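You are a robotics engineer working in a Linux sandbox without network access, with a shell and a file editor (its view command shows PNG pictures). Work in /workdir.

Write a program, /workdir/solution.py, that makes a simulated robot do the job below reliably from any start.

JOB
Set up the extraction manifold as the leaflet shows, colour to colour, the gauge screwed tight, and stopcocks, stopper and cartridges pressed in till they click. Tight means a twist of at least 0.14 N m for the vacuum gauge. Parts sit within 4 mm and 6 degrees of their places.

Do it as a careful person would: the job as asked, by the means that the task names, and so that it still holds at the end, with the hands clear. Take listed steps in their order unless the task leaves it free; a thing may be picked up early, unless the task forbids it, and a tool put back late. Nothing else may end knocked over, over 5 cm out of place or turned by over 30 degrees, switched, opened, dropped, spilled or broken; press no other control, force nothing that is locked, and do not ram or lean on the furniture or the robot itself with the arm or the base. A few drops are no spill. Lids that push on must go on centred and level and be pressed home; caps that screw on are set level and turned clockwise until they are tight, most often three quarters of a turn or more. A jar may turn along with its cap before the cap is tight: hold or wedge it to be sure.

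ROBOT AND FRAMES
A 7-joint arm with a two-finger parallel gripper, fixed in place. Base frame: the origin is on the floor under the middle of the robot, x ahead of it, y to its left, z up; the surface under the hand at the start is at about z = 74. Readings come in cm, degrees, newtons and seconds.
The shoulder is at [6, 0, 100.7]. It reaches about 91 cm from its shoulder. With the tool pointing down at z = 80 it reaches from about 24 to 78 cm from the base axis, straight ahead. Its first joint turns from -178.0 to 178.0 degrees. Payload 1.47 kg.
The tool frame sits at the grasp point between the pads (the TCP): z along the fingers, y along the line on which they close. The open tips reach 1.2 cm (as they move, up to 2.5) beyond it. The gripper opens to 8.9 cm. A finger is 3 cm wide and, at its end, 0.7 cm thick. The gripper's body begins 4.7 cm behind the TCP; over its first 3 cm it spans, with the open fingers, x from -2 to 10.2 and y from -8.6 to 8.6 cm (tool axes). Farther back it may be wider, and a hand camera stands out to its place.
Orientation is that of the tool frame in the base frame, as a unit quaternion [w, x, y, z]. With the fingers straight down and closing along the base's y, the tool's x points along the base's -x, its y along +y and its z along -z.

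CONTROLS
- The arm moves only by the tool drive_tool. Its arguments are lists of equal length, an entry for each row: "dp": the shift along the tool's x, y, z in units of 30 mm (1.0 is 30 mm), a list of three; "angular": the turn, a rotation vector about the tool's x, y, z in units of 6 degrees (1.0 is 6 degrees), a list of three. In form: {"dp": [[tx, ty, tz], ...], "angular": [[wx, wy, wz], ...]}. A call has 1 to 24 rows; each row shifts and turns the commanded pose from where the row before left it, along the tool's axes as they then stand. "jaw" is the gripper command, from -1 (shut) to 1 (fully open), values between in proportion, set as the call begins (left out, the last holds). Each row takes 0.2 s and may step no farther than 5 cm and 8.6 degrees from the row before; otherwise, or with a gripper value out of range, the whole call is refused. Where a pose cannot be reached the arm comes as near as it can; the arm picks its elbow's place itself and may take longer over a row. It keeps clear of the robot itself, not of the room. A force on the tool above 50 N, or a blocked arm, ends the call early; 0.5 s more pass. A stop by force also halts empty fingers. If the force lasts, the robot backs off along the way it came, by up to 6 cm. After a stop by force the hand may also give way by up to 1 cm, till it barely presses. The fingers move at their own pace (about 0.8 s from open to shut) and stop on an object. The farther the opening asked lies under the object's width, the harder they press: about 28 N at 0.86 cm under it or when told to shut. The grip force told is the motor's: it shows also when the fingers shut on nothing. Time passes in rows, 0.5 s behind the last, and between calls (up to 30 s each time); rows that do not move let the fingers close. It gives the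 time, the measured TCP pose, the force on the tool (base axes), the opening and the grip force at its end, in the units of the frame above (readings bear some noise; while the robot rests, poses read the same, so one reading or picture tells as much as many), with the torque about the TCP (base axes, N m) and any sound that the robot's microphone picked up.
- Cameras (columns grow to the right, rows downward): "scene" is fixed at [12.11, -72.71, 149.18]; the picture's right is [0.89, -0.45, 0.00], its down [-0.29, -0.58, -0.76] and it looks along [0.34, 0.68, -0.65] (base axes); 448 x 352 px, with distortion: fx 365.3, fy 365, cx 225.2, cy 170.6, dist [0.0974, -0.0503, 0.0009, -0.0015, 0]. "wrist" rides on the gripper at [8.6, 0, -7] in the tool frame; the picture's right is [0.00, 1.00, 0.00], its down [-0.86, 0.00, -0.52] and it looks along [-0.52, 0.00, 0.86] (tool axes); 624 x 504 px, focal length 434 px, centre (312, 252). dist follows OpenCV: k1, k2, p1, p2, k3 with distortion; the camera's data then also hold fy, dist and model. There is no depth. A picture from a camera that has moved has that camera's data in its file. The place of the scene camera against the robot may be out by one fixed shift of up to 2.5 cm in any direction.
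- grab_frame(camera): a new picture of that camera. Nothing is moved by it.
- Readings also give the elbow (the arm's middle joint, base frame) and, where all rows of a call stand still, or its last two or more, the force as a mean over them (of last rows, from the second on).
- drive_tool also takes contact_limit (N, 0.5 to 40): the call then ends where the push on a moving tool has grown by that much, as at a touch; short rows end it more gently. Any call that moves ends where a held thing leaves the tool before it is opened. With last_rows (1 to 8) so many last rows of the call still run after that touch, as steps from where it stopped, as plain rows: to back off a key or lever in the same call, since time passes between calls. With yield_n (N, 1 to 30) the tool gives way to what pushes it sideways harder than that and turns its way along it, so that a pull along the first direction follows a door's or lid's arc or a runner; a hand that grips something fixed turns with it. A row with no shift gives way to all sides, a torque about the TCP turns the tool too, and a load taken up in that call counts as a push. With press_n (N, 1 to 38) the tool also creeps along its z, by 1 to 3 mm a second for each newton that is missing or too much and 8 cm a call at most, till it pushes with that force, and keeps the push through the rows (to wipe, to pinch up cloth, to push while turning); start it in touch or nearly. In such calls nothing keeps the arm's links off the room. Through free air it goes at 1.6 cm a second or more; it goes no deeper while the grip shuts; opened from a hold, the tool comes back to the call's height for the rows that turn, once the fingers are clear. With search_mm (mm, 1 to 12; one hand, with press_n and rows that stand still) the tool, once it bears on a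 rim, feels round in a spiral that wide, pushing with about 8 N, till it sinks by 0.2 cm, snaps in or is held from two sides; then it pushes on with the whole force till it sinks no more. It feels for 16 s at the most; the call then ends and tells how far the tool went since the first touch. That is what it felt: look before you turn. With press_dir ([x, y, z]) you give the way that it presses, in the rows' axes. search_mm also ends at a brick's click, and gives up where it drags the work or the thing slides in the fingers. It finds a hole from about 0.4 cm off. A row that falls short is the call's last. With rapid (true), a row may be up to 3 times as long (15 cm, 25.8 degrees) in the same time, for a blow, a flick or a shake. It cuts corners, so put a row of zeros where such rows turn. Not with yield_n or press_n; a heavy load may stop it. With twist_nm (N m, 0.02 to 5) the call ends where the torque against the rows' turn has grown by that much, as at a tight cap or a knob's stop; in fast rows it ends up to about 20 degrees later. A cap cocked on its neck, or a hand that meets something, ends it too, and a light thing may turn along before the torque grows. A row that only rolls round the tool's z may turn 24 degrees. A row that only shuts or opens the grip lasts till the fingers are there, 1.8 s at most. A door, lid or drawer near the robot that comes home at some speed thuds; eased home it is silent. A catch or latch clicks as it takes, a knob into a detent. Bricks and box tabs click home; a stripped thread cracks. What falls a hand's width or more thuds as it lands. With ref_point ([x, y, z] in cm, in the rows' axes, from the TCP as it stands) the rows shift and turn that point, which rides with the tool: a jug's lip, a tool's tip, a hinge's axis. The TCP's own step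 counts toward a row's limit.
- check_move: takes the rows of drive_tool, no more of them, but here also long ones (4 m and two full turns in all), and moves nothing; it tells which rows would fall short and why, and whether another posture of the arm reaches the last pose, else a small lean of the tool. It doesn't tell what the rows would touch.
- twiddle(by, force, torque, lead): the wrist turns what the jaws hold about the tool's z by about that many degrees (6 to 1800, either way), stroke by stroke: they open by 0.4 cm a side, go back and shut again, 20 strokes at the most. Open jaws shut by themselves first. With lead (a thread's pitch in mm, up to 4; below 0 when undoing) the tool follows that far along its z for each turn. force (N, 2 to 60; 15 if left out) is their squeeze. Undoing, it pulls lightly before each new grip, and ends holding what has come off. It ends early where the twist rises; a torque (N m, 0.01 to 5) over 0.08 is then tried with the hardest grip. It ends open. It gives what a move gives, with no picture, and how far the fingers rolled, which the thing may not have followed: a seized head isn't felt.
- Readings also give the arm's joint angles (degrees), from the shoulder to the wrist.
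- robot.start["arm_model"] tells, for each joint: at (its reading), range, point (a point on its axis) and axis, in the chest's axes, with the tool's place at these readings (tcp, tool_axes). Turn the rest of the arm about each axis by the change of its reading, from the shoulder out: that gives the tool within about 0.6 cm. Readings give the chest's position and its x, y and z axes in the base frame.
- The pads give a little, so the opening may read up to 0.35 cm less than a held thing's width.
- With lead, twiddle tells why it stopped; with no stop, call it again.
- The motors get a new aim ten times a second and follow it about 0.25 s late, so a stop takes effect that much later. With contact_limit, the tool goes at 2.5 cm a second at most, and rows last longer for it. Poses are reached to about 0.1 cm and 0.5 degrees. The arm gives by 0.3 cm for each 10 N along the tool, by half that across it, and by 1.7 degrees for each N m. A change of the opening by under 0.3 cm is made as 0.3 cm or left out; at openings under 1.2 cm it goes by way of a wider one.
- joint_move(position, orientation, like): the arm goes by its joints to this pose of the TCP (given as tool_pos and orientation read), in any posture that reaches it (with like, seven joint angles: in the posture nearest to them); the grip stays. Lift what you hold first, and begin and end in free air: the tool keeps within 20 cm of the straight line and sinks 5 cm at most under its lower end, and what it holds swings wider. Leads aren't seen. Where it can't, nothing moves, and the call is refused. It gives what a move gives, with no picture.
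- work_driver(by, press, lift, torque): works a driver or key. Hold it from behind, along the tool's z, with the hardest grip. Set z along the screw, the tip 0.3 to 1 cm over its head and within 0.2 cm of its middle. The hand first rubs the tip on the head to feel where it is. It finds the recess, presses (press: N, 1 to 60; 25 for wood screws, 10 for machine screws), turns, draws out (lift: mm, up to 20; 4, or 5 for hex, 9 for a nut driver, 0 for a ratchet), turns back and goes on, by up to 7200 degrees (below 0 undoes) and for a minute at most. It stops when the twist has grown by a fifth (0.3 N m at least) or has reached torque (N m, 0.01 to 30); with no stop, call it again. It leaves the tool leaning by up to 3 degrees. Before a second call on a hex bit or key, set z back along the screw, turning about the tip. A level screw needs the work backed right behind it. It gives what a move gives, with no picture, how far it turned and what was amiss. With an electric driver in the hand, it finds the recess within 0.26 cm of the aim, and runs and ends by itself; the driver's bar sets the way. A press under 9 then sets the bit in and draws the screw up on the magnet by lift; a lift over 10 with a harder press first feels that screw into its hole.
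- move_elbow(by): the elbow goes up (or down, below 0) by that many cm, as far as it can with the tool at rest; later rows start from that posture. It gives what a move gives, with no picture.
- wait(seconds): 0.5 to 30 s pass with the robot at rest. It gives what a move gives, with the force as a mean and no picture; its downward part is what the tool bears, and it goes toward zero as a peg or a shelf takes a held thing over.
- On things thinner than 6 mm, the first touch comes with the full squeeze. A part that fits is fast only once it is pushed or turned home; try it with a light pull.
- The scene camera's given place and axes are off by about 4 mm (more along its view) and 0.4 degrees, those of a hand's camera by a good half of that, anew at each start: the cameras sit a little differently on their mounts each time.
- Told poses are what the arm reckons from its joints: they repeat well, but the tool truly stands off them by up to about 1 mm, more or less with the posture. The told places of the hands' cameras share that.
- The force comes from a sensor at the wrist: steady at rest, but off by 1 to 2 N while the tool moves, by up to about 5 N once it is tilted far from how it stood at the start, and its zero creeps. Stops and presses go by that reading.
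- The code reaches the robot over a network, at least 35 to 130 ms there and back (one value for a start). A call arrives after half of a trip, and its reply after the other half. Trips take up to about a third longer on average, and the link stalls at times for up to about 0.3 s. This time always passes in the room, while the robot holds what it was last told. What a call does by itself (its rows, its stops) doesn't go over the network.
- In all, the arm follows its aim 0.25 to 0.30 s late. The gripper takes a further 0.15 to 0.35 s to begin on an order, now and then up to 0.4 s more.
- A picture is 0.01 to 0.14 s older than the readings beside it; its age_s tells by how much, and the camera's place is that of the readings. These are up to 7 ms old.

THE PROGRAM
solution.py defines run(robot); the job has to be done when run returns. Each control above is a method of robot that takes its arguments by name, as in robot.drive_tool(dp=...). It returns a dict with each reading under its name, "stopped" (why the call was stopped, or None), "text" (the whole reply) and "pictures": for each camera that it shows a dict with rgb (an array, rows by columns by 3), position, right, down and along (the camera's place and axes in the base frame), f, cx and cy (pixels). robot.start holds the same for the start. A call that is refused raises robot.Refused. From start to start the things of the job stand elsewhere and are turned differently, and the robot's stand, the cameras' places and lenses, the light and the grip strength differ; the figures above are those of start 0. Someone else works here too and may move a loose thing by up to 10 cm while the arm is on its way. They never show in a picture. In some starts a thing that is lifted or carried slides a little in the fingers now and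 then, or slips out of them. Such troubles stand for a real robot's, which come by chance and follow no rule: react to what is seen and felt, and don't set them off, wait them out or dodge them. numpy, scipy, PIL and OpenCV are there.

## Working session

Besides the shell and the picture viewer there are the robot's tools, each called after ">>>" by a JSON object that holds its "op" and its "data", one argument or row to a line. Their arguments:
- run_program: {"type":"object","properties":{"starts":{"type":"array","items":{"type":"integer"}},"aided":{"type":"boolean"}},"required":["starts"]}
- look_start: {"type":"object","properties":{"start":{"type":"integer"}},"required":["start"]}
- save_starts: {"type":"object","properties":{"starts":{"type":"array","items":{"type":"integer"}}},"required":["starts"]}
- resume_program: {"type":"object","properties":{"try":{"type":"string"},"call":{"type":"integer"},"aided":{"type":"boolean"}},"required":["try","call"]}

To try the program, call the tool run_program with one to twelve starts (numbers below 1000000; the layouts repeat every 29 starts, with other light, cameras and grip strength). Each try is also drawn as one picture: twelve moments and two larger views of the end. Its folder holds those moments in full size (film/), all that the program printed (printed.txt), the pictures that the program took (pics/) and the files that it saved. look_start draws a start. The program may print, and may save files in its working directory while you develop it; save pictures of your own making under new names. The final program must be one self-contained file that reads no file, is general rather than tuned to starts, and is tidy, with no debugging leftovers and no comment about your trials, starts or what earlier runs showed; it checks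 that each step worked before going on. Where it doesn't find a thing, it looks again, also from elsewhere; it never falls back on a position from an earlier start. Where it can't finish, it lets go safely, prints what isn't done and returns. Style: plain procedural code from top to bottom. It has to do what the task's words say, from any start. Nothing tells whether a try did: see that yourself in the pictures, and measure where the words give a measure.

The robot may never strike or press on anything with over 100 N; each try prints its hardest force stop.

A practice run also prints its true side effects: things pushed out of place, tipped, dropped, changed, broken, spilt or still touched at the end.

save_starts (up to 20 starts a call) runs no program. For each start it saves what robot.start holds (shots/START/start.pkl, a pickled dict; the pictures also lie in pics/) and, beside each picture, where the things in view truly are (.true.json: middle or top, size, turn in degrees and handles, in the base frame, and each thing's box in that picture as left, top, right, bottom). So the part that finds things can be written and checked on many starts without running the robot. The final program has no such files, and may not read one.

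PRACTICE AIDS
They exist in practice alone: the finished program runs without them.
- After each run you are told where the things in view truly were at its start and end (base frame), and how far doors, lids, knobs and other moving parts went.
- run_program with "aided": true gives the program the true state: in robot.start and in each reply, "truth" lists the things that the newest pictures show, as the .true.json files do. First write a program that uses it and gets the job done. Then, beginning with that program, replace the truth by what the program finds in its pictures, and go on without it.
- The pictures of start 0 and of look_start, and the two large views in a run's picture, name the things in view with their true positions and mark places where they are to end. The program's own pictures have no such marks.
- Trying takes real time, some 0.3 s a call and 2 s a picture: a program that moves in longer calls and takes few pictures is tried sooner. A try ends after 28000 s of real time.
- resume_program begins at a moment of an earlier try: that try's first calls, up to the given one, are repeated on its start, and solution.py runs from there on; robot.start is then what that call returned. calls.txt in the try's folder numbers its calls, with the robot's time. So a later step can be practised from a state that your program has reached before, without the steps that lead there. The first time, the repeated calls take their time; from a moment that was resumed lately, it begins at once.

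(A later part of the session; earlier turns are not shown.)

```bash
cd /workdir && cat src/g_handling.py src/h_steps.py
```

```text
# ---------------------------------------------------------------- taking and putting

HOPS = [(0, 0), (1, 0), (-1, 0), (0, 1), (0, -1), (2, 0), (-2, 0), (1, 1), (-1, -1), (1, -1), (-1, 1), (3, 0), (-3, 0)]
CLICKING = ("stopper", "stopcock", "cartridge")
THREAD = 0.45    # how far the gauge sinks as it is screwed in


def rise(height):
    if not glide(shift(Z * height) @ tool_pose(), 0.6, contact_limit=12):
        raise RuntimeError("the hand met something as it rose")


def lower(goal, mouth=0.0):
    """Go straight down to a little under a pose till something is felt, slowly at the mouth and at the end."""
    height, poses = (tool_pose() - goal)[2, 3], []
    while height > -0.35:
        height -= 0.06 if height < 0.7 or abs(height - mouth) < 0.55 else 0.3
        poses.append(shift(Z * height) @ goal)
    return not follow(poses, contact_limit=3)


def press(force, rows=6):
    """Push straight down with this force, giving way to the sides."""
    order("drive_tool", dp=STILL * rows, angular=STILL * rows, press_n=force, yield_n=2,
          press_dir=(-tool_pose()[2, :3]).tolist())
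    note(f"press {force} F{STATE['reading']['ft_force']} at {THINGS[STATE['held']][:3, 3].round(2) if STATE['held'] else 0}")  #DBG


def grasp(name, hold):
    """Come in over a thing, look once more, close the jaws on it and lift it free."""
    set_jaws(hold["opening"])
    before = site(THINGS[name])
    travel(shift(hold["away"]) @ before @ hold["tool"])
    if not measure([look()], name):
        locate(name)
        set_jaws(hold["opening"])
    if apart(before, THINGS[name]) > 1 or np.linalg.norm(turn_between(before, site(THINGS[name]))) > 20:
        raise RuntimeError(f"the {name} was not where it had been")
    goal = site(THINGS[name]) @ hold["tool"]
    STATE["failed"].append(goal)
    travel(shift(hold["away"]) @ goal)
    glide(shift(0.1 * hold["away"]) @ goal, 0.5, contact_limit=4)
    if hold["fitting"] and lying(THINGS[name]) and name != "gauge" and lower(goal):
        error = Z * np.clip((tool_pose() - goal)[2, 3] + 0.18, -0.2, 0.2)
        note(f"touch {(tool_pose() - goal)[2, 3] + 0.18:.2f}")  #DBG
        THINGS[name], goal = shift(error) @ THINGS[name], shift(error) @ goal
    settle(goal)
    if apart(tool_pose(), goal) > 0.35:
        raise RuntimeError(f"the fingers met something beside the {name}")
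    gap = order("drive_tool", dp=STILL, angular=STILL, jaw=-1)["finger_gap"]
    note(f"gap {gap} for {hold['width']}")  #DBG
    if gap < 0.5 or hold["fitting"] and not -0.5 < gap - hold["width"] < 0.3:
        set_jaws(hold["opening"])
        raise RuntimeError(f"the fingers did not get a true hold on the {name}")
    error = inverse(tool_pose()) @ goal    # the jaws centre and square the thing; the rest of the error stays
    grip = shift(error[:3, 3] * (1, 0, 1)) @ turn(Y, turn_between(np.eye(4), error)[1]) @ inverse(goal) @ THINGS[name]
    STATE.update(held=name, grip=grip, width=max(gap, hold["width"] - 0.2), rest=THINGS[name], source=ON.pop(name, None))
    rise(depth_in(name, STATE["source"]) + 0.8)


def let_go(base):
    name, STATE["held"] = STATE["held"], None
    if base:
        ON[name] = base
    set_jaws(STATE["width"] + LOOSE)
    rise(5)


def line_up(name, base, seat):
    """Bring the held part over its seat, and measure both with the hand turned as it will be."""
    def hover():
        return shift(Z * (depth_in(name, base) + 1.5)) @ THINGS[base] @ seat @ inverse(STATE["grip"])

    if base == "tank":
        dial = THINGS["gauge"]
        if not measure([look_at("gauge", dial[:3, 3], 24)], "gauge") or apart(dial, THINGS["gauge"]) > 0.4:
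            raise RuntimeError("the tank was not where it had been")
        travel(hover())
        measure([look()], name)
        return travel(hover())
    for _ in range(2):
        mouth = apply(THINGS[base] @ seat, Z * (depth_in(name, base) - PARTS[kind_of(name)][2]))
        views, boxes = [], surroundings()
        lookouts = [viewpoint(mouth, distance, frame(hover()[:3, :3]), 20) for distance in (16, 19, 22, 26, 30)]
        for pose in [pose for pose in lookouts if room_at(boxes, pose) > 1.5][:1] + [hover()]:
            travel(pose)
            views.append(look())
        measure(views[-1:], name)
        if (kind_of(name), base) == ("stopcock", "lid"):
            scores = [handle_score(views[-1], name, THINGS[name] @ turn(Z, spin)) for spin in (0, 180)]
            note(f"handle {np.round(scores)}")  #DBG
            if scores[1] > scores[0] + 60:
                raise RuntimeError(f"the handle of the {name} is not on the side where it was seen")
        if all(measure(views, one) for one in ["lid"] * (kind_of(base) == "stopcock") + [base]):
            return None
        locate("lid" if kind_of(base) == "stopcock" else base)
    raise RuntimeError(f"the {base} could not be measured")


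def sink(name, target):
    """Press the held part lightly for as long as it sinks; gives its height over the target."""
    before, height = np.inf, (THINGS[name] - target)[2, 3]
    while 0.15 < height < before - 0.1:
        press(7, min(24, 5 + int(3 * height)))
        before, height = height, (THINGS[name] - target)[2, 3]
    return height


def is_caught():
    """Whether the held part's pin is in a hole: there it meets a wall on every side."""
    here, walls = tool_pose(), 0
    for angle in (0, 120, 240):
        walls += not glide(shift(0.5 * way(angle)) @ here, 0.06, contact_limit=3)
        glide(here, 0.1)
    note(f"walls {walls}")  #DBG
    return walls == 3


def press_till_click(name, forces):
    for force in forces:
        if not STATE["clicked"]:
            press(force)
    press(2, 4)
    if STATE["clicked"]:
        DONE.add(name)
    return STATE["clicked"]


def insert(name, base, seat):
    """Lower the held part into its seat; where it meets the rim, feel round for the hole and try to each side."""
    kind, thread, STATE["clicked"] = kind_of(name), THREAD * (base == "brass"), False
    depth, target = depth_in(name, base) - thread, shift(Z * thread) @ THINGS[base] @ seat
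    end, inside = -Z * (PARTS[kind][2] if kind in PARTS else 0), min(0.4, depth / 2)
    for hop in HOPS[:5] if kind in CLICKING else HOPS:
        goal, tip = target @ inverse(STATE["grip"]), apply(STATE["grip"], end)
        goal = shift(apply(turn(Z, heading(goal[:3, 0])), (*hop, 0)) * (0.4 if kind in CLICKING else 0.25)) @ goal
        settle(shift(Z * (depth + 0.35)) @ goal, tip)
        lower(goal, depth)
        note(f"hop {hop} h{(THINGS[name] - target)[2, 3]:.2f} off {(apply(tool_pose(), tip) - apply(goal, tip))[:2].round(2)}")  #DBG
        height = sink(name, target)
        if height > inside and kind in CLICKING:
            order("drive_tool", dp=STILL * 4, angular=STILL * 4, press_n=9, search_mm=2.5,
                  press_dir=(-tool_pose()[2, :3]).tolist())
            note(f"search h{(THINGS[name] - target)[2, 3]:.2f} off {(apply(tool_pose(), tip) - apply(goal, tip))[:2].round(2)}")  #DBG
            height = sink(name, target)
        if height < inside and (kind not in CLICKING or base in HOLES or press_till_click(name, (12, 18, 24))
                                or is_caught()):
            return
        rise(max(depth + 0.6 - (THINGS[name] - target)[2, 3], 0.5))
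        measure([look()], name)
    raise RuntimeError(f"the {name} would not go into the {base}")


def push_home(name):
    """Press on the top of a part that stands loose in its socket with the shut fingertips, till it clicks."""
    boxes = surroundings(name)
    goal = min((shift(THINGS[name][:3, 3]) @ hand(angle) @ shift(-Z * fingertip(0)) for angle in range(0, 360, 15)),
               key=lambda pose: effort(boxes, pose, 0, 4 * Z))
    travel(shift(3 * Z) @ goal)
    set_jaws(0)
    settle(shift(0.6 * Z) @ goal)
    STATE["clicked"] = False
    lower(goal)
    clicked = press_till_click(name, (15, 22, 29, 36))
    rise(4)
    if not clicked:
        raise RuntimeError(f"the {name} did not click")


def screw_tight():
    """Turn the gauge till the twist is well over what is asked. If it binds at once, it is askew: undo it."""
    STATE["held"], ON["gauge"], rolled, tight = None, "brass", 0, False
    for _ in range(4):
        if not tight:
            reply = order("twiddle", by=1080, force=15, torque=0.2, lead=1)
            rolled, tight = rolled + reply["fingers rolled"], "rose to the torque" in str(reply["stopped"])
            note(f"twiddle {rolled} {reply['stopped']}")  #DBG
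    if tight and rolled < 200 and not STATE["turned"]:
        order("twiddle", by=-rolled - 120, force=25, lead=-1)
        set_jaws(STATE["width"] + LOOSE)
    elif tight:
        DONE.add("gauge")
    STATE["turned"] = True
    rise(5)


def put(name, base, seat):
    """Set the held thing into a seat of this base, or down on the table; let go, and see how it stands."""
    if base is None:
        goal = seat @ inverse(STATE["grip"])
        travel(shift(2.5 * Z) @ goal)
        lower(goal)
    else:
        line_up(name, base, seat)
        insert(name, base, seat)
    if base == "brass":
        screw_tight()
    else:
        let_go(base)
    THINGS[name] = THINGS[base] @ seat if base else seat
    if not measure([look()], name) and name not in DONE:
        locate(name)
    if base: note(f"seated {name} {(inverse(THINGS[base] @ seat) @ THINGS[name])[:3, 3].round(2)} {turn_between(THINGS[base] @ seat, THINGS[name]).round(1)}")  #DBG
    if kind_of(name) in CLICKING and name not in DONE and is_home(name):
        push_home(name)


def carry(name, hold, base, seat):
    """Take a thing and put it in a seat. Unless all of that works, the hold stays on the list of failed ones."""
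    grasp(name, hold)
    put(name, base, seat)
    STATE["failed"].pop()


def put_back(name):
    """Set the held thing down where it is safe: in the stand that it came from, or on the table."""
    base = STATE["source"]
    if base:
        cost, seat = best_seat(name, STATE["grip"], STATE["width"], base)
    else:
        same = dict(tool=inverse(site(STATE["rest"])) @ STATE["rest"] @ inverse(STATE["grip"]), width=STATE["width"])
        cost, seat = best_spot(name, STATE["grip"], STATE["width"], STATE["rest"], same)
    try:
        if cost < np.inf:
            put(name, base, seat)
    finally:
        if STATE["held"]:
            put(name, None, STATE["rest"])


def make_room(name):
    """Set aside a part that lies in the way of the hand."""
    for other in neighbours(name):
        locate(other)
        move = plan(other, aside=True)
        if move:
            return carry(other, *move)
    raise RuntimeError(f"there is no way to take the {name}")


# ---------------------------------------------------------------- the job

STEPS = ["gauge", "rack", *[f"{colour} tube" for colour in HUES], "lid", "stopper",
         *[f"{colour} {kind}" for kind in ("stopcock", "cartridge") for colour in HUES]]


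def advance(name):
    """Take a part one move nearer its place: home, to a stand on the way, or to a handier place on the table."""
    if is_home(name) and kind_of(name) in ("stopper", "cartridge"):
        push_home(name)
    elif not is_home(name) or kind_of(name) in ("gauge", "stopcock"):
        move = plan(name)
        if move:
            carry(name, *move)
        else:
            make_room(name)
        return move is not None and move[1] != home_of(name)
    return False


def install(name):
    """Move a part till it is home. After any trouble, look at it afresh."""
    kind, troubles, seen = kind_of(name), 0, False
    for _ in range(20):
        try:
            if STATE["held"]:
                put_back(STATE["held"])
            if not seen and home_of(name) in ("tank", "brass"):
                locate("tank")
            if kind == "tube" and name not in THINGS:
                read_tubes()
            if not seen:
                locate(name)
            seen = advance(name)
            if kind in ("rack", "tube", "lid") and is_home(name):
                DONE.add(name)
        except (RuntimeError, ValueError) as trouble:
            print(f"At the {name}: {trouble}.")
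            note(f"TROUBLE {name}: {trouble}")  #DBG
            troubles, seen = troubles + 1 + 3 * ("to be found" in str(trouble)), False
        if name in DONE:
            return
        if troubles > 7:
            break
    raise RuntimeError(f"the {name} could not be put in its place")


def stand_clear():
    """Set down what is still held and take the hand away from the work."""
    try:
        if STATE["held"]:
            put_back(STATE["held"])
        overview(bearing(THINGS["tank"][:3, 3])[0] if "tank" in THINGS else 0, False)
    except (RuntimeError, ValueError) as trouble:
        print(f"While standing clear: {trouble}.")


def run(robot):
    STATE.update(robot=robot, reading=robot.start, held=None, clicked=False, turned=False, failed=[],
                 correction=np.eye(4))
    STATE["mount"] = inverse(tool_pose()) @ told_camera(robot.start["pictures"]["wrist"])
    load_arm(robot.start)
    try:
        take_stock()
        note("survey done")  #DBG
        calibrate()
        for name in STEPS:
            note(f"=== {name}")  #DBG
            install(name)
    except (RuntimeError, ValueError) as trouble:
        print(f"Stopped: {trouble}.")
    stand_clear()
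    undone = [name for name in STEPS if name not in DONE]
    print("Not done: " + ", ".join(undone) if undone else "The manifold is set up.")
```

```bash
cd /workdir && cat src/e_looking.py; cat dev/dry.py dev/t_upto.py dev/t_map.py
```

```text
# ---------------------------------------------------------------- looking

SURVEYED = ["lid", "rack", "tank", "leaflet", "cartridge stand", "tube stand", "stopcock stand",
            *[f"{colour} {kind}" for kind in ("cartridge", "stopcock") for colour in HUES],
            "gauge", "gauge stand", "stopper"]


def look():
    order("wait", seconds=0.5)
    picture = STATE["robot"].grab_frame(camera="wrist")["pictures"]["wrist"]
    STATE["calls"] += 1  #DBG
    pickle.dump(dict(picture={k: v for k, v in picture.items() if k != "rgb"}, things=THINGS, on=ON, done=DONE, reading={k: v for k, v in STATE["reading"].items() if k not in ("pictures", "truth", "text")}, state={k: v for k, v in STATE.items() if k not in ("robot", "reading", "log", "found")}), open(f"v{STATE['calls']:04d}.pkl", "wb"))  #DBG
    return make_view(picture)


def viewpoint(point, distance, orientation, above):
    """The tool pose that shows a point this many degrees above the middle of the picture."""
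    camera = orientation @ STATE["mount"]
    sight = camera[:3, :3] @ [0, -np.sin(np.radians(above)), np.cos(np.radians(above))]
    return shift(point - distance * sight - camera[:3, 3]) @ orientation


def look_at(name, point, distance, tilts=(0, 15, -15, 30), turns=(0, 45, -45, 90, -90)):
    """A view of a point of this thing from above, as near to the first choices as there is room for."""
    boxes, blinds = surroundings(), surroundings(name, *riders_of(name), *bases_of(name))
    if STATE["held"]:
        poses = [viewpoint(point, distance + more, turn(Z, spin) @ frame(tool_pose()[:3, :3]), 24)
                 for more in (0, 5, 10, 15) for spin in (0, 30, -30, 60, -60, 90, -90, 135, -135, 180)]
    else:
        poses = [viewpoint(point, distance + more, hand(bearing(point)[0] + spin, 25 + tilt), 6)
                 for more in (0, 4, 8, 14) for tilt in tilts for spin in turns]
    for margin in (1.0, -9.0):
        for pose in poses:
            sight = np.linspace(point + 2 * Z, (pose @ STATE["mount"])[:3, 3], 30)
            if distances(blinds, sight).min() > margin and room_at(boxes, pose) > 1.5 and (
                    STATE["held"] or clearance(boxes, pose, WIDE) > 1.5):
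                travel(pose)
                if not STATE["held"]:
                    set_jaws(WIDE)
                return look()
    raise RuntimeError(f"there is no place from which to see the {name}")


def overview(angle, outer):
    """A view from high up over the table's outer or inner half at this bearing."""
    orientation = hand(angle, 45 if outer else 20)
    eye = ARM["points"][0] * (1, 1, 0) + way(angle) * (55 if outer else 50) + Z * (TABLE + 41)
    travel(shift(eye - apply(orientation, STATE["mount"][:3, 3])) @ orientation)
    if not STATE["held"]:
        set_jaws(WIDE)
    return look()


def survey(offset):
    """Views of the whole table; the tank, which stands in its middle, tells how far it goes each way."""
    views = [overview(angle + offset, outer) for outer, angle in
             ((0, 46), (0, 23), (0, 0), (1, 0), (1, 23), (1, 46))]
    tanks = [THINGS["tank"]] if "tank" in THINGS else find(views, "tank")
    facing = heading(tanks[0][:3, 1]) if tanks else 23.0
    left = [angle + offset for angle in (69, 92) if angle + offset < min(facing + 72, 97)]
    right = [angle + offset for angle in (-23, -46, -69) if angle + offset > facing - 66]
    stations = ([(1, angle) for angle in left] + [(0, angle) for angle in left[::-1] + right]
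                + [(1, angle) for angle in right[::-1] if angle > facing - 52])
    return views + [overview(angle, outer) for outer, angle in stations]


def sightings(views, name, anywhere=False, least=0.55):
    """Where the views may show a thing. One that is part of a stack is found by the stack's plainest member."""
    if name == "leaflet":
        return find_leaflet(views) if "tank" in THINGS else []
    if name not in THINGS:
        return find(views, name)
    root = ([name] + bases_of(name))[-1]
    mark = next((one for one in ("lid", "rack", "gauge") if root == "tank" and one in DONE), root)
    old, poses = THINGS[mark], []
    heights = [TABLE if mark == root else old[2, 3] - PARTS["gauge"][2] * (mark == "gauge")]
    if mark == root and kind_of(mark) in PARTS and (anywhere or old[2, 3] > TABLE + 2):
        heights = floors()
    for floor in heights:
        for pose in find(views, mark, None if anywhere else middle(mark), floor, least):
            if mark in ("gauge", "gauge stand") and not lying(pose):
                pose = level(pose[:3, 3], heading(old[:3, 0]))
            elif mark in HOLES and pose[:3, 0] @ old[:3, 0] < 0:
                pose = pose @ turn(Z, 180)
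            poses.append(pose @ inverse(old) @ THINGS[name])
    return poses


def notice(views, known):
    """Measure what is close to a lying part. Someone may have moved others: note those now plainly elsewhere."""
    around, loose = apply(THINGS[known], load_points(known)), lying(THINGS[known])
    for name in SURVEYED:
        if name in THINGS and name not in (known, "leaflet", "tank", STATE["held"], *ON):
            moved = [pose for pose in sightings(views, name, least=0.8)[:1] if apart(pose, THINGS[name]) > 1.5]
            close = loose and distances(stack([(THINGS[name], BOXES[kind_of(name)][0])]), around).min() < 2.5
            if (moved or close) and not measure(views, name, least=0.6) and moved and measure(views, name, moved, 0.65):
                print(f"The {name} has been moved.")


def inspect(name):
    """Take a close look at a thing and measure it; tells whether it was there."""
    kind = kind_of(name)
    if kind in ("tank", "brass"):
        point, distance = ((3, 0, 11), 29) if kind == "tank" else (GAUGE_PORT, 20)
        views = [look_at(name, apply(THINGS[name], point), distance)]
    elif kind in PARTS and kind != "gauge" and name in ON:
        views = [look_at(name, THINGS[name][:3, 3] - 2 * Z, 20, (30, -25, 15, 40))]
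    else:
        views = [look_at(name, middle(name), 22 if kind in PARTS else 28)]
    found = name in ON and measure(views, name) or measure(views, name, sightings(views, name) + [THINGS[name]])
    notice(views, name)
    return found


def locate(name):
    """Make a thing's pose exact. Where it has gone, look farther and farther afield."""
    if inspect(name):
        return
    if name in ON and name != "brass":
        locate(ON[name])
        if inspect(name):
            return
        mark_fallen(name, False)
    root = ([name] + bases_of(name))[-1]
    for offset in (None, 11, -5):
        note(f"searching {name} {offset}")  #DBG
        views = [look_at(name, middle(name), 34)] if offset is None else survey(offset)
        for pose in sightings(views, name, anywhere=True):
            move_to(root, pose @ inverse(THINGS[name]) @ THINGS[root])
            if inspect(name):
                return
    raise RuntimeError(f"the {name} is not to be found")


def take_stock():
    """Find everything on the table, and the free places between the things."""
    for offset in (0, 11, -5):
        views = survey(offset)
        for name in [name for name in SURVEYED if name not in THINGS]:
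            for pose in sightings(views, name)[:1]:
                THINGS[name] = pose
                if name == "tank":
                    THINGS["brass"], ON["brass"] = pose, "tank"
        missing = [name for name in SURVEYED if name not in (*THINGS, "leaflet", "gauge stand", "cartridge stand")]
        if not missing:
            break
    else:
        raise RuntimeError("not found: " + ", ".join(missing))
    if "gauge stand" in THINGS:
        THINGS["gauge stand"] = level(THINGS["gauge stand"][:3, 3], heading(THINGS["stopcock stand"][:3, 0]))
    points = np.vstack([apply(THINGS[name], corners(BOXES[kind_of(name)][0])) for name in THINGS])
    THINGS["table's end"] = THINGS["tank"] @ shift(X * (apply(inverse(THINGS["tank"]), points)[:, 0].max() + 12))
    hull = cv2.convexHull(np.float32(points[:, :2]))
    grid = spots(np.arange(-30, 80, 3.0), np.arange(-70, 80, 3.0), TABLE)
    STATE["spots"] = np.array([spot for spot in grid if 34 < bearing(spot)[1] < 66
                               and cv2.pointPolygonTest(hull, spot[:2].tolist(), True) > 4])


def calibrate():
    """Work out how the camera truly sits on the hand, from several views of one row of holes."""
    name = "stopcock stand"
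    for _ in range(3):
        STATE["correction"] = np.eye(4)
        locate(name)
        views = [look_at(name, middle(name), 22, (tilt, tilt / 2, 0), (spin, 0.7 * spin, 0.4 * spin))
                 for spin, tilt in ((0, -25), (70, -15), (110, 15), (0, 25), (-70, -15), (-110, 15))]
        pose, share = fit(views, name, level(THINGS[name][:3, 3] * (1, 1, 0) + Z * TABLE, heading(THINGS[name][:3, 0])),
                          np.eye(3), (1, 1, 0.1, 0.3, 0.3, 3), (16, 12, 8, 5, 3, 2, 2), calibrate=True)
        note(f"calibrate {share:.2f} {pose[:3, 3].round(2)} {STATE['correction'][:3, 3].round(2)}")  #DBG
        if share > 0.75:
            move_to(name, pose)
            return
    raise RuntimeError("the camera could not be calibrated")


def read_tubes():
    """Tell from the coloured bands which tube stands in which hole."""
    stand, places = "tube stand", HOLES["tube stand"][0]
    for tilts in ((30, 40, 20), (-25, -15), (20, 10)):
        locate(stand)
        point = THINGS[stand][:3, 3] + 8 * Z
        across = wrap(2 * (heading(THINGS[stand][:3, 1]) - bearing(point)[0])) / 2
        view = look_at(stand, point, 26, tilts, (across, across / 2, 0))
        bands = apply(THINGS[stand], spots(places, 0, (7.8, 8.4, 9.0)))
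        bands += 0.8 * unit((camera_of(view)[:3, 3] - bands) * (1, 1, 0))
        shown = {colour: np.nan_to_num(read(view, colour, bands.reshape(5, 3, 3))).mean(1) for colour in HUES}
        colours = max(itertools.permutations(HUES), key=lambda row: sum(shown[row[i]][i] for i in range(5)))
        note(f"tubes {colours} {[round(float(shown[c][i]), 2) for i, c in enumerate(colours)]}")  #DBG
        if all(shown[colour][i] > 0.5 for i, colour in enumerate(colours)):
            for colour, x in zip(colours, places):
                THINGS[f"{colour} tube"], ON[f"{colour} tube"] = THINGS[stand] @ shift((x, 0, 10.5)), stand
            return
    raise RuntimeError("the tubes' colours could not be read")
"""kinematic stand-in for the robot: exercises planning and motion without pictures"""
from common import *
class Refused(Exception): pass
class Dry:
    Refused=Refused
    def __init__(s,joints,gap=8.88):
        s.q=np.radians(joints); s.pose=forward(s.q)[0]; s.gap=gap; s.t=0; s.width=1.2; s.warn=[]; s.high=0; s.carry=0
    def reply(s,**k):
        return dict({'t':s.t,'tool_pos':s.pose[:3,3].tolist(),'orientation':quaternion(s.pose),'joint angles':np.degrees(s.q).tolist(),'finger_gap':s.gap,'stopped':None,'ft_force':[0,0,0]},**k)
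    def wait(s,seconds): s.t+=seconds; return s.reply()
    def track(s,pose):
        q=s.q
        for i in range(30):
            tool,points,axes=forward(q)
            e=np.r_[(pose[:3,3]-tool[:3,3])/30,cv2.Rodrigues(pose[:3,:3]@tool[:3,:3].T)[0].ravel()]
            if np.linalg.norm(e)<1e-3: break
            J=np.vstack([np.cross(axes,tool[:3,3]-points).T/30,axes.T]); st=J.T@np.linalg.solve(J@J.T+1e-4*np.eye(6),e)
            q=np.clip(q+st*min(1,.3/np.abs(st).max()),ARM['limits'][:,0],ARM['limits'][:,1])
        else: s.warn.append(f'unreach{pose[:3,3].round()}')
        s.q,s.pose=q,pose
    def drive_tool(s,dp,angular,jaw=None,**k):
        if jaw is not None: s.gap=s.width if jaw==-1 and s.width else (jaw+1)/2*8.88
        p=s.pose
        for d,a in zip(dp,angular):
            assert np.linalg.norm(d)*3<5 and np.linalg.norm(a)*6<8.6
            p=p@frame(cv2.Rodrigues(np.radians(np.array(a,float)*6))[0],np.array(d)*3); s.track(p); s.t+=.2
        s.t+=.5
        if STATE['held']: s.high=max(s.high,p[2,3])
        return s.reply()
    def joint_move(s,position,orientation,like):
        q=np.radians(like); s.t+=1+np.degrees(np.abs(q-s.q).max())/45
        if STATE['held']: s.high=max(s.high,max(forward(j)[0][2,3] for j in swing(s.q,q)))
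        s.q=q; STATE['reading']=dict(STATE['reading'],tool_pos=position,orientation=orientation); s.pose=tool_pose(); return s.reply()
    def twiddle(s,**k): return s.reply(**{'fingers rolled':900,'stopped':'rose to the torque'})
def patch():
    lib.note=lambda t: STATE.setdefault('log',[]).append(t)
    lib.look=lambda: dict(tool=tool_pose()); lib.measure=lambda *a,**k: True; lib.notice=lambda *a:None; lib.sightings=lambda *a,**k:[]
    lib.handle_score=lambda *a:100
    def lower(goal,mouth=0): glide(goal); return True
    lib.lower=lower
    def press(force,*a,**k): STATE['clicked']|=force>10
    lib.press=press
    g=lib.grasp
    def grasp(name,hold): STATE['robot'].width=hold['width']; return g(name,hold)
    lib.grasp=grasp
def start(joints=None,gap=8.88):
    r=Dry(joints or STATE['reading']['joint angles'],gap); STATE.update(robot=r,reading=r.reply(),clicked=False,turned=False,log=[]); return r
os.chdir('/tmp')
"""dry-run one step with all earlier parts put home: t_upto.py start name"""
from dry import *
from t_plan import stock
def upto(i,name):
    stock(i)
    for n in STEPS[:STEPS.index(name)]:
        ON[n]=home_of(n); THINGS[n]=THINGS[ON[n]]@seats(n,ON[n])[0]; DONE.add(n)
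    patch(); return start()
if __name__=='__main__':
    name=sys.argv[2]; r=upto(int(sys.argv[1]),name); print(THINGS[name][:3,3].round(1),np.round(bearing(THINGS[name][:3,3])),round(heading(site(THINGS[name])[:3,0])))
    ps=lib.plan_swings
    def dbg(boxes,goal):
        try: return ps(boxes,goal)
        except RuntimeError:
            s,e=joint_angles(),posture(goal)
            print('held',STATE['held'],'here',tool_pose()[:3,3].round(),np.degrees(s).round(),round(room_at(boxes,tool_pose(),s),1),'goal',goal[:3,3].round(),np.degrees(e).round(),round(room_at(boxes,goal),1))
            sys.exit()
    lib.plan_swings=dbg; t=time.time()
    try: install(name)
    except RuntimeError as e: print('STOP',e)
    print('\n'.join(l for l in STATE['log'] if l.startswith(('plan','TROUBLE','way'))), r.warn[:5], f'{time.time()-t:.0f}s high {r.high:.0f}')
"""top view of a surveyed layout: t_map.py start name ..."""
from dry import *
from t_plan import stock
def topview(centre,half=22,s=12):
    im=np.full((2*half*s,2*half*s,3),255,np.uint8)
    def px(p): return np.int32(np.c_[(centre[1]-p[:,1]+half)*s,(centre[0]-p[:,0]+half)*s])
    for n,P in THINGS.items():
        if n=="table's end": continue
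        col={'red':(0,0,255),'yellow':(0,190,220),'green':(0,160,0),'blue':(255,0,0),'purple':(200,0,160)}.get(n.split()[0],(60,60,60))
        for b in BOXES[kind_of(n)]: cv2.polylines(im,[cv2.convexHull(px(apply(P,corners(b))))],True,col,1)
    for r in (20,30,40,50,60,70): cv2.circle(im,tuple(map(int,px(ARM['points'][:1])[0])),r*s,(200,200,200),1)
    return im
if __name__=='__main__':
    ims=[]
    for i,name in zip(sys.argv[1::2],sys.argv[2::2]):
        stock(int(i))
        for n in STEPS[:STEPS.index(name)]: ON[n]=home_of(n); THINGS[n]=THINGS[ON[n]]@seats(n,ON[n])[0]
        ims.append(topview(THINGS[name][:3,3]))
    tile(ims,len(ims))
```

```bash
cd /workdir && cat src/c_vision.py
```

```text
# ---------------------------------------------------------------- pictures

def told_camera(picture):
    return frame(np.array([picture["right"], picture["down"], picture["along"]]).T, picture["position"])


def fingertip(gap):
    """How far the fingers reach beyond the grasp point at this opening."""
    return np.interp(gap, [2.4, 4.0, 6.0, 7.5, 8.9], [2.5, 2.42, 2.15, 1.8, 1.2])


def make_view(picture):
    """A wrist picture with its white balanced, where it was taken, and what the hand hides in it."""
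    rgb = picture["rgb"].astype(np.float32)
    lens = np.array([[picture["f"], 0, picture["cx"] - 0.5], [0, picture["f"], picture["cy"] - 0.5], [0, 0, 1]])
    if picture.get("dist") is not None:
        rgb = cv2.undistort(rgb, lens, np.array(picture["dist"], float))
    sample = rgb[::6, ::6].reshape(-1, 3)
    plain = sample[(np.ptp(sample, axis=1) < 0.3 * sample.max(1)) & (sample.min(1) > 40) & (sample.max(1) < 245)]
    if len(plain) > 100:
        rgb /= np.median(plain / plain.mean(1, keepdims=True), axis=0).astype(np.float32)
    tool, rotation = tool_pose(), told_camera(picture)[:3, :3]
    lever = rotation @ STATE["mount"][:3, :3].T @ STATE["mount"][:3, 3]
    view = dict(rgb=rgb, lens=lens, tool=tool, told=frame(rotation, tool[:3, 3] + lever))
    gap = STATE["reading"]["finger_gap"]
    inner, tip = gap / 2 - 0.2, fingertip(gap)
    hulls = [apply(tool, corners((-1.8, 1.8, side * inner, side * (inner + thick), tip - 5.5, end)))
             for side in (-1, 1) for thick, end in ((1.2, tip + 0.3), (1.9, tip - 0.6), (4.0, tip - 3.0))]
    if STATE["held"]:
        hulls += [apply(tool @ STATE["grip"], corners(box)) for box in BOXES[kind_of(STATE["held"])]]
    view["fingers"] = stack([(tool, (-1.6, 1.6, side * (gap / 2 + 0.1), side * (gap / 2 + 1.3), tip - 6, tip))
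                             for side in (-1, 1)])
    view["hidden"] = np.uint8(np.any([shadow(view, points) for points in hulls], axis=0))
    return view


def camera_of(view):
    return view["told"] @ STATE["correction"]


def project(view, points):
    seen = apply(inverse(camera_of(view)), points) @ view["lens"].T
    return (seen[..., :2] / np.maximum(seen[..., 2:], 0.5)).astype(np.float32)


def shadow(view, points):
    """The pixels that the hull of these points covers."""
    hull = cv2.convexHull(np.int32(8 * project(view, points)))
    return cv2.fillConvexPoly(np.zeros(view["rgb"].shape[:2], np.uint8), hull, 1, shift=3) > 0


def at_height(view, pixel, z):
    """The point at this height that a pixel shows, or None."""
    camera = camera_of(view)
    ray = unit(camera[:3, :3] @ np.linalg.solve(view["lens"], [*pixel, 1.0]))
    return camera[:3, 3] + ray * (z - camera[2, 3]) / ray[2] if ray[2] < -0.4 else None


def layers_of(view):
    """Maps of each colour, brightness, plain ground, dark and white spots; blank where the hand is."""
    if "layers" not in view:
        rgb = cv2.GaussianBlur(view["rgb"], (0, 0), 0.6)
        hue, saturation, _ = cv2.split(cv2.cvtColor(rgb, cv2.COLOR_RGB2HSV))
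        vivid = np.clip((saturation - 0.22) / 0.12, 0, 1) * np.clip((np.ptp(rgb, axis=2) - 8) / 6, 0, 1)
        layers = {colour: vivid * np.clip((26 - np.abs(wrap(hue - angle))) / 8, 0, 1)
                  for colour, angle in HUES.items()}
        light = np.log(rgb.mean(2) + 4)
        scale = view["lens"][0, 0] / max(camera_of(view)[2, 3] - TABLE - 2, 12)
        small, large = (np.ones((int(size * scale) | 1,) * 2, np.uint8) for size in (2.4, 5.0))
        coarse = cv2.medianBlur(np.uint8(45 * light[::4, ::4]), int(2 * scale) | 1)
        usual = cv2.resize(coarse, light.shape[::-1]).astype(np.float32) / 45
        layers.update(light=light, vivid=vivid, pale=np.clip((light - usual - 0.15) / 0.15, -1, 1 - 2 * vivid),
                      plain=np.clip((0.4 - np.abs(light - usual)) / 0.15, 0, 1) * (1 - vivid),
                      dark=cv2.morphologyEx(light, cv2.MORPH_BLACKHAT, small) / 0.9,
                      white=cv2.morphologyEx(light, cv2.MORPH_TOPHAT, large) / 0.8 * (1 - vivid))
        view["layers"] = {key: np.where(view["hidden"] * (key != "vivid"), np.nan, layer).astype(np.float32)
                          for key, layer in layers.items()}
    return view["layers"]


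def read(view, layer, points):
    pixels = project(view, points)
    return cv2.remap(layers_of(view)[layer], pixels[..., 0], pixels[..., 1], cv2.INTER_LINEAR, borderValue=np.nan)


# ---------------------------------------------------------------- finding things

def blobs(view, layer, smallest, largest, z):
    """The middles of a layer's blobs that, at this height, have an area in this range."""
    camera, found = camera_of(view), []
    for threshold in (0.5, 0.85):
        _, _, stats, centres = cv2.connectedComponentsWithStats(np.uint8(layers_of(view)[layer] > threshold))
        for area, centre in zip(stats[1:, 4], centres[1:]):
            point = at_height(view, centre, z) if area > 5 else None
            if point is not None and all(np.linalg.norm(point - other) > 0.3 for other in found):
                depth = (point - camera[:3, 3]) @ camera[:3, 2]
                if smallest < area * (depth / view["lens"][0, 0]) ** 2 < largest:
                    found.append(point)
    return found


def match(views, tests, anchor, floor, guesses):
    """How well the views show a template on this floor, 0 to 1, for each guess (x, y, heading) of its anchor."""
    least, total = np.ones(len(guesses)), np.zeros(len(guesses))
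    for layer, points, *rest in tests:
        alive = least > 0.15
        if not alive.any():
            break
        spin, origin = np.exp(1j * np.radians(guesses[alive, 2:])), guesses[alive, :1] + 1j * guesses[alive, 1:2]

        def values(points):
            flat = origin + spin * (points[:, 0] - anchor[0] + 1j * (points[:, 1] - anchor[1]))
            world = np.stack([flat.real, flat.imag, np.broadcast_to(floor + points[:, 2], flat.shape)], -1)
            return np.hstack([read(view, layer, world) for view in views])

        passed = values(points)
        if layer == "light":
            passed = np.clip(1 + (passed - values(rest[0]) - np.log(rest[1])) / abs(0.5 * np.log(rest[1])), 0, 1)
        elif rest:
            passed = 1 - passed
        share = np.nansum(passed, 1) / np.maximum(np.isfinite(passed).sum(1), 0.9 * len(points))
        least[alive] = np.minimum(least[alive], share)
        total[alive] += share
    return 0.75 * least + 0.25 * total / len(tests)


def best_match(views, tests, anchor, point, leeway, headings):
    """The template's best score and frame with its anchor near this point."""
    steps, floor = np.linspace(-1, 1, 5), point[2] - anchor[2]
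    guesses = spots(point[0] + leeway * steps, point[1] + leeway * steps, headings)
    spread = np.array([leeway / 2, leeway / 2, headings[1] - headings[0]])
    for _ in range(3):
        scores = match(views, tests, anchor, floor, guesses)
        best = guesses[scores.argmax()]
        if scores.max() < 0.25:
            break
        near = (scores > scores.max() - 0.02) & (np.abs(guesses - best) <= 2 * spread).all(1)
        best = guesses[near].mean(0)
        guesses, spread = best + spots(steps, steps, steps) * spread, spread / 2
    return scores.max(), level((best[0], best[1], floor), best[2]) @ shift((-anchor[0], -anchor[1], 0))


def find(views, name, near=None, floor=TABLE, least=0.55):
    """The likeliest poses of a thing in the views, best first. What is known as another thing is left out."""
    others, found = opaque(name, *riders_of(name), *bases_of(name)), []
    for (layer, smallest, largest, anchor, leeway), tests, own in templates(name):
        doubtful = lying(own) and floor > TABLE or kind_of(name) == "tube"    # its pale ends may not show
        tests = tests[:2] if doubtful else tests
        points = np.vstack([test[1] for test in tests])
        step = np.clip(25 / np.linalg.norm((points - anchor)[:, :2], axis=1).max(), 2, 10)
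        for view in views:
            for point in blobs(view, layer, smallest, largest, floor + anchor[2]):
                if near is not None and np.linalg.norm((point - near)[:2]) > MOVED + np.hypot(*anchor[:2]):
                    continue
                eye = camera_of(view)[:3, 3]
                if doubtful and floor != max(floors(point)):
                    continue
                if not in_sight(others, eye, [point + 1.3 * unit(point - eye) * (name == "gauge")]).all():
                    continue
                score, pose = best_match([view], tests, anchor, point, leeway, np.arange(0, 360, step))
                if score < least:
                    continue
                scores, point = [score], apply(pose, anchor)
                for other in views:
                    if (other is not view and np.isfinite(read(other, "light", apply(pose, points)[None])).all()
                            and in_sight(others, camera_of(other)[:3, 3], [point]).all()):
                        scores.append(best_match([other], tests, anchor, point, 0.3,
                                                 heading(pose[:3, 0]) + step * np.arange(-1, 2))[0])
                if np.mean(scores) > least:
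                    found += [((sum(scores) + 0.5) / (len(scores) + 1) + 0.2 * score, turned(pose, anchor, spin) @ own)
                              for spin in (0, 180)[:1 + doubtful]]
    STATE["found"] = found  #DBG
    poses = []
    for _, pose in sorted(found, key=lambda one: -one[0]):
        if all(apart(pose, better) > 1.5 for better in poses):
            poses.append(pose)
    return poses[:3]


def find_leaflet(views):
    """The leaflet stands behind the tank; its lower edge is a long white line on the table."""
    along = np.linspace(-20, 20, 15)
    tests = [("light", spots(along, 0.5, 0.9), spots(along, -1.2, 0), 1.3),
             ("light", spots([-20, -19, 19, 20], 0.6, 1.0), spots([-22.5, -23.5, 22.5, 23.5], 0, 0), 1.3)]
    tank = THINGS["tank"]
    tries = [best_match(views, tests, (0, 0, 0), apply(tank, (x, y, 0)), 2.0,
                        heading(tank[:3, 0]) + np.arange(-24, 25, 3))
             for x in range(-15, 16, 5) for y in range(10, 41, 5)]
    score, pose = max(tries, key=lambda one: one[0])
    return [pose] if score > 0.55 else []


# ---------------------------------------------------------------- measuring things

def outline(form, sizes, eye):
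    """Points on a form's edges as seen from the eye, the way the edge runs there, and the way out."""
    spokes = circle(0, 0, 1, 24)
    around = np.cross(Z, spokes)
    if form == "ring":
        shown = slice(None, None, 1 if sizes[0] > 0.6 else 2) if unit(eye)[2] > 0.25 else slice(0)
        return sizes[0] * spokes[shown], around[shown], spokes[shown]
    if form == "plate":
        length, width = sizes
        long = spots(np.arange(1 - length, length - 0.9, 0.5), [-width, width], 0)
        short = spots([-length, length], np.arange(1 - width, width - 0.9, 0.5), 0)
        outward = np.r_[np.sign(long * Y), np.sign(short * X)]
        return np.r_[long, short], np.cross(Z, outward), outward
    low, high, radius = sizes
    graze = radius / max(np.hypot(*eye[:2]), radius)
    facing = spokes @ way(heading(eye)) - graze
    sides = np.array([way(heading(eye) + side * np.degrees(np.arccos(graze))) for side in (-1, 1)])
    heights = np.linspace(low + 0.08 + 0.2 * (form == "pin"), high - 0.08, max(3, int((high - low) / 0.25)))
    pieces = [(radius * sides + Z * z, np.array([Z, Z]), sides) for z in heights]
    ends = {"sides": [], "pin": [(low, -1, 0.12)]}.get(form, [(low, -1, radius), (high, 1, radius)])
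    for z, up, rim in ends:
        shown = facing < -0.2 if form != "sleeve" and (eye[2] - z) * up > 0 else facing > 0.2
        shown &= (rim > 0.3) | (np.abs(facing) > 0.7) & (np.arange(24) % (1 if form == "pin" else 2) == 0)
        pieces.append((rim * spokes[shown] + Z * z, around[shown], up * Z + spokes[shown] * (form != "sleeve")))
    return [np.concatenate(column) for column in zip(*pieces)]


def behind_body(points, eye, low, radius):
    """Which points a part's own round body hides from the eye, all in the part's frame."""
    rays = points[:, None] + unit(eye - points)[:, None] * np.arange(0.1, 3, 0.15)[:, None]
    return ((np.hypot(rays[..., 0], rays[..., 1]) < radius - 0.04) & (rays[..., 2] > low) & (rays[..., 2] < 0)).any(1)


def trace(view, name, shape, pose, reach):
    """Look across each edge: its points in sight, their normals, how far off and how sharp it is, and which show."""
    eye, pieces = camera_of(view)[:3, 3], []
    for form, place, sizes, weights in shape:
        here = pose @ place
        points, runs, outward = outline(form, sizes, apply(inverse(here), eye))
        pieces.append([apply(here, points + 0.05 * step) for step in (0, runs, outward)]
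                      + [np.tile(weights, (len(points), 1)), np.full(len(points), 5.0 if form == "plate" else 1.0)])
    points, ahead, outside, weights, stretch = [np.concatenate(column) for column in zip(*pieces)]
    if kind_of(name) in PARTS:
        radius, body, _ = PARTS[kind_of(name)]
        free = ~behind_body(apply(inverse(pose), points), apply(inverse(pose), eye), -body, radius)
        points, ahead, outside, weights, stretch = [one[free] for one in (points, ahead, outside, weights, stretch)]
    if len(points) == 0:
        return points, np.zeros((0, 2)), np.zeros(0), np.zeros(0), np.zeros(0, bool)
    pixels = project(view, points)
    runs = unit(project(view, ahead) - pixels)
    normals = runs[:, ::-1] * [1, -1]
    normals *= np.sign(np.sum(normals * (project(view, outside) - pixels), 1, keepdims=True))
    steps = np.arange(-reach - 3, reach + 3.1, 0.5)
    across = pixels[:, None] + steps[:, None] * normals[:, None]
    profile = 0
    for along in np.linspace(-1, 1, 5):
        grid = (across + (along * stretch[:, None] * runs)[:, None]).astype(np.float32)
        profile += cv2.remap(view["rgb"], grid[..., 0], grid[..., 1], cv2.INTER_LINEAR,
                             borderMode=cv2.BORDER_REPLICATE) / 5
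    fall = -2 * gaussian_filter1d(np.einsum("nsc,nc->ns", profile, weights), 1.6, order=1)
    rows = np.arange(len(points))
    peak = 5 + (fall / (1 + (steps / (1.5 * reach)) ** 2))[:, 5:-5].argmax(1)
    before, top, after = fall[rows, peak - 1], fall[rows, peak], fall[rows, peak + 1]
    offset = steps[peak] + np.clip(0.25 * (before - after) / np.minimum(before - 2 * top + after, -1e-6), -1, 1)
    sharp = np.clip((top * np.sqrt(stretch) - 1.2) / 3, 0, 1) * (np.abs(steps[peak]) <= reach)
    grid = across[:, [len(steps) // 2 - 4, len(steps) // 2 + 4]].astype(np.float32)
    shown = ~cv2.remap(view["hidden"] * np.uint8(name != STATE["held"]), grid[..., 0], grid[..., 1],
                       cv2.INTER_NEAREST, borderValue=1).any(1)
    shown &= in_sight(view["fingers"] if name == STATE["held"] else opaque(name, *["brass"] * (name == "tank")),
                      eye, points)
    return points[shown], normals[shown], offset[shown], sharp[shown], shown


def fit(views, name, prior, axes, spread, reaches=(8, 5, 3, 2, 2), calibrate=False):
    """Move a thing till its edges lie on those in the views; gives its pose and the share that then fits.

    spread tells how far off the prior may be: along the three axes, then in turns about them.
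    To calibrate, the camera's correction is fitted as well.
    """
    spread = np.r_[spread[:3], np.radians(spread[3:]), [0.4] * 3, np.radians([0.4] * 3)]
    shape = edges(name)
    count, change, pose, share = 12 if calibrate else 6, np.zeros(12), prior, 0.0
    for reach in reaches:
        slopes, offsets, sharps, whole = [], [], [], 0
        for view in views:
            points, normals, offset, sharp, shown = trace(view, name, shape, pose, reach)
            camera = camera_of(view)
            seen = apply(inverse(camera), points)
            pull = np.c_[normals, -np.sum(normals * seen[:, :2], 1) / seen[:, 2]] * view["lens"][0, 0] / seen[:, 2:]
            world = pull @ camera[:3, :3].T
            slopes.append(np.c_[world @ axes, np.cross(points - pose[:3, 3], world) @ axes,
                                -pull, -np.cross(seen, pull)][:, :count])
            offsets.append(offset)
            sharps.append(sharp)
            whole += len(shown) * (kind_of(name) in PARTS and lying(pose) and name != STATE["held"])
        slope, offset, sharp = np.vstack(slopes), np.concatenate(offsets), np.concatenate(sharps)
        if len(offset) < 10:
            return prior, 0.0
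        stiffness, step = np.diag(spread[:count] ** -2.0), np.zeros(count)
        for tolerance in np.geomspace(reach, max(0.6, reach / 4), 6):
            weight = sharp / (1 + ((offset - slope @ step) / tolerance) ** 2) ** 2
            step = np.linalg.solve(slope.T * weight @ slope + stiffness,
                                   slope.T * weight @ offset - stiffness @ change[:count])
        share = np.sum(sharp * (np.abs(offset - slope @ step) < 1.0)) / max(len(offset), 0.8 * whole)
        change[:count] += step
        pose = frame(cv2.Rodrigues(axes @ change[3:6])[0] @ prior[:3, :3], prior[:3, 3] + axes @ change[:3])
        if calibrate:
            STATE["correction"] = frame(cv2.Rodrigues(change[9:])[0], change[6:9])
    return pose, share


def handle_score(view, name, pose):
    """How much white a stopcock's knob, hub and handle cover in the view, less what else they cover."""
    def rod(place, low, high, radius):
        return shadow(view, apply(pose @ place, np.r_[circle(0, low, radius, 16), circle(0, high, radius, 16)]))

    layers, across = layers_of(view), shift(-1.95 * Z) @ turn(Y, 90)
    body, knob = rod(np.eye(4), -3.0, 0, 0.6), rod(across, -0.8, -0.5, 0.34)
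    handle = rod(across, 0.5, 0.95, 0.34) | rod(shift(1.08 * X), -2.55, -0.9, 0.15)
    front, back = (handle, knob) if apply(inverse(pose), camera_of(view)[:3, 3])[0] > 0 else (knob, handle)
    return np.nansum(1 - 2 * layers["vivid"][front & body]) + np.nansum(layers["pale"][(front | back) & ~body])


def handle_side(views, name, pose):
    """A stopcock's pose, spun about its axis so that its handle is where the views show it."""
    return max((pose @ turn(Z, spin) for spin in range(0, 360, 10)),
               key=lambda guess: sum(handle_score(view, name, guess) for view in views))


def freedoms(tool, name, pose):
    """The axes along and about which a thing may be off this pose, by how much, and other poses it may have."""
    kind, held = kind_of(name), name == STATE["held"]
    if held and kind in PARTS:
        aside, along = unit(np.cross(tool[:3, 1], pose[:3, 2])), pose[:3, 2]
        tilts = (1, 0.5) if abs(tool[:3, 2] @ along) > 0.95 else (4, 0.5 if kind == "cartridge" else 1.5)
        return (np.array([aside, np.cross(along, aside), along]).T, (0.06, 0.05, 0.4, *tilts, 15),
                [pose @ shift(Z * slid) for slid in (-0.3, 0.3, -0.6)])
    if held:
        return tool[:3, :3], (0.5, 0.2, 0.5, 2, 8, 2), [shift(-Z * slid) @ pose for slid in (0.4, 0.8)]
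    if kind in PARTS and lying(pose):
        return (site(pose)[:3, :3], (0.5, 0.5, 0.06, 15, 0.2, 10),
                [pose @ shift(Z * along) for along in (-0.4, 0.4)]
                + [turned(pose, (0, 0, -PARTS[kind][1] / 2), angle) for angle in (-14, 14, 180)])
    return (np.eye(3), (0.5, 0.5, 0.08, 0.3, 0.3, 15 if kind in PARTS else 3),
            [turned(pose, GAUGE_PORT, side * angle) for angle in range(2, 32, 2) for side in (-1, 1)
             if kind == "tank"])


def refit(views, name, pose):
    """Fit a thing from this pose and from others round it; if that is poor, let it lean as well."""
    held = name == STATE["held"]
    pose = pose if held else at_rest(name, pose)
    axes, spread, others = freedoms(views[0]["tool"], name, pose)
    fitted, share = pose, 0.0
    for prior in [pose] + others:
        fitted, share = max((fitted, share), fit(views, name, prior, axes, spread), key=lambda one: one[1])
        if share > 0.75:
            break
    if kind_of(name) == "stopcock" and not held and ON.get(name) != "lid":
        fitted, share = fit(views, name, at_rest(name, handle_side(views, name, fitted)), axes, spread, (4, 3, 2, 2))
    if 0.2 < share < 0.65 and kind_of(name) in PARTS and lying(pose) and not held:
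        leaning, more = fit(views, name, fitted, axes, np.maximum(spread, (0, 0, 0.4, 0, 6, 0)))
        lowest = min(apply(leaning - fitted, [(0, 0, 0), (0, 0, -PARTS[kind_of(name)][1])])[:, 2])
        if more > share + 0.15 and lowest > -0.12:
            note(f"leaning {share:.2f}")  #DBG
            fitted, share = leaning, more
    note(f"measure {name} {share:.2f} d{((fitted - pose)[:3, 3] @ axes).round(2)} r{(pose[:3, :3] @ turn_between(pose, fitted) @ axes).round(1)} at {fitted[:3, 3].round(2)}")  #DBG
    return fitted, share


def measure(views, name, guesses=(), least=0.45):
    """Make a thing's pose exact from its edges; tells whether enough of them were found."""
    fitted, share = max((refit(views, name, pose) for pose in guesses or [THINGS[name]]), key=lambda one: one[1])
    if name == STATE["held"] or name in ON and kind_of(name) in PARTS:    # it is hemmed in, and dim
        least -= 0.17
    if share > least:
        move_to(name, fitted)
        if name == STATE["held"]:
            STATE["grip"] = inverse(views[0]["tool"]) @ fitted
    return share > least


# ---------------------------------------------------------------- clearance

def stack(boxes):
    """Boxes, each with its pose, as arrays of rotations, middles and half sizes."""
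    boxes = [(pose, np.reshape(box, (3, 2))) for pose, box in boxes]
    return (np.reshape([pose[:3, :3] for pose, _ in boxes], (-1, 3, 3)),
            np.reshape([apply(pose, box.mean(1)) for pose, box in boxes], (-1, 1, 3)),
            np.reshape([np.ptp(box, axis=1) / 2 for _, box in boxes], (-1, 1, 3)))


def distances(boxes, points):
    """Each point's distance from the nearest box, below zero inside it."""
    rotations, middles, halves = boxes
    beyond = np.abs((points - middles) @ rotations) - halves
    return (np.linalg.norm(np.maximum(beyond, 0), axis=2) + np.minimum(beyond.max(2), 0)).min(0, initial=99)


def in_sight(boxes, eye, points):
    """Which points no box hides from the eye."""
    rotations, middles, halves = boxes
    start, rays = (eye - middles) @ rotations, (np.asarray(points) - eye) @ rotations + 1e-9
    faces = np.array([(-halves - start) / rays, (halves - start) / rays])
    entry, leave = faces.min(0).max(2), faces.max(0).min(2)
    return ~((entry < leave) & (entry < 0.997) & (leave > 0)).any(0)


def hand_points(gap):
    """Points all over the hand in the tool frame, each with the room that it needs."""
    tip, half = fingertip(gap), gap / 2
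    fingers = np.vstack([spots(np.linspace(-1.6, 1.6, 5), [half, half + 0.7], tip - np.array([0, 0.8, 1.8, 3])),
                         spots([-0.8, 0, 0.8], half + 1.3, tip - np.array([0.9, 1.8, 3]))])
    knuckle = 5.0 + 0.36 * gap
    body = np.vstack([spots([-1.4, 1.4], [half + 0.4, half + 2.0], tip - 4.2),
                      spots([-1.4, 1.4], (half + 2.0 + knuckle) / 2, tip - 5.8),
                      spots([-1.6, 1.6], knuckle, [-5.2, -7.5]),
                      spots([-2.0, 0.6, 3.2], [1.2, 3.0, 4.8], [-5.2, -7.6, -10, -12.5, -15]),
                      spots(-5.1, 1.2, [-8.8, -11.6]), spots([5.5, 8.2, 10.5], 1.0, [-6.9, -9.5])])
    points = np.r_[fingers, body]
    room = np.r_[np.full(len(fingers), ARM["berth"]), np.full(len(body), 1.0)]
    return np.r_[points, points * (1, -1, 1)], np.r_[room, room]


def arm_points(joints):
    """Balls that cover the wrist and the forearm: their middles and radii."""
    tool, points, axes = forward(joints)
    forearm = unit(points[3] - points[5])
    balls = [(apply(tool, (0, 0, z)), 5.0) for z in (-17, -21, -25, -28)]
    balls += [(points[5] + forearm * back + axes[5] * side, 5.2) for back in (0, 6, 12) for side in (-4.5, 0, 4.5)]
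    balls += [(points[5] + forearm * back, 7.5) for back in (18, 24, 30)]
    return [np.array(column) for column in zip(*balls)]


def load_points(name):
    """Points all over a thing's boxes, in its own frame."""
    return np.vstack([spots(*[np.linspace(low, high, 2 + int((high - low) / 2.5))
                              for low, high in np.reshape(box, (3, 2))]) for box in BOXES[kind_of(name)]])


def surroundings(*leave_out):
    return stack([(pose, box) for name, pose in THINGS.items() if name not in (*leave_out, STATE["held"])
                  for box in BOXES[kind_of(name)]])


def opaque(*leave_out):
    return surroundings("tank", "table's end", *leave_out)


def room_for(boxes, points, needs=0.0, low=False):
    """The room left round these points. For work low down, the table counts only where they meet it."""
    over_table = np.min(points[:, 2] - TABLE + 0.2 - needs)
    return min(np.min(distances(boxes, points) - needs), over_table * (20 if low else 1))


def clearance(boxes, pose, gap, load=None, joints=None, low=False):
    """The room left round hand, arm and load with the tool at this pose; -9 if it cannot go there."""
    points, needs = hand_points(gap)
    room = room_for(boxes, apply(pose, points), needs, low)
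    if load is not None:
        room = min(room, room_for(boxes, apply(pose, load)))
    if joints is None and room > -1:
        joints = posture(pose)
    return -9.0 if joints is None else min(room, room_for(boxes, *arm_points(joints)))
```

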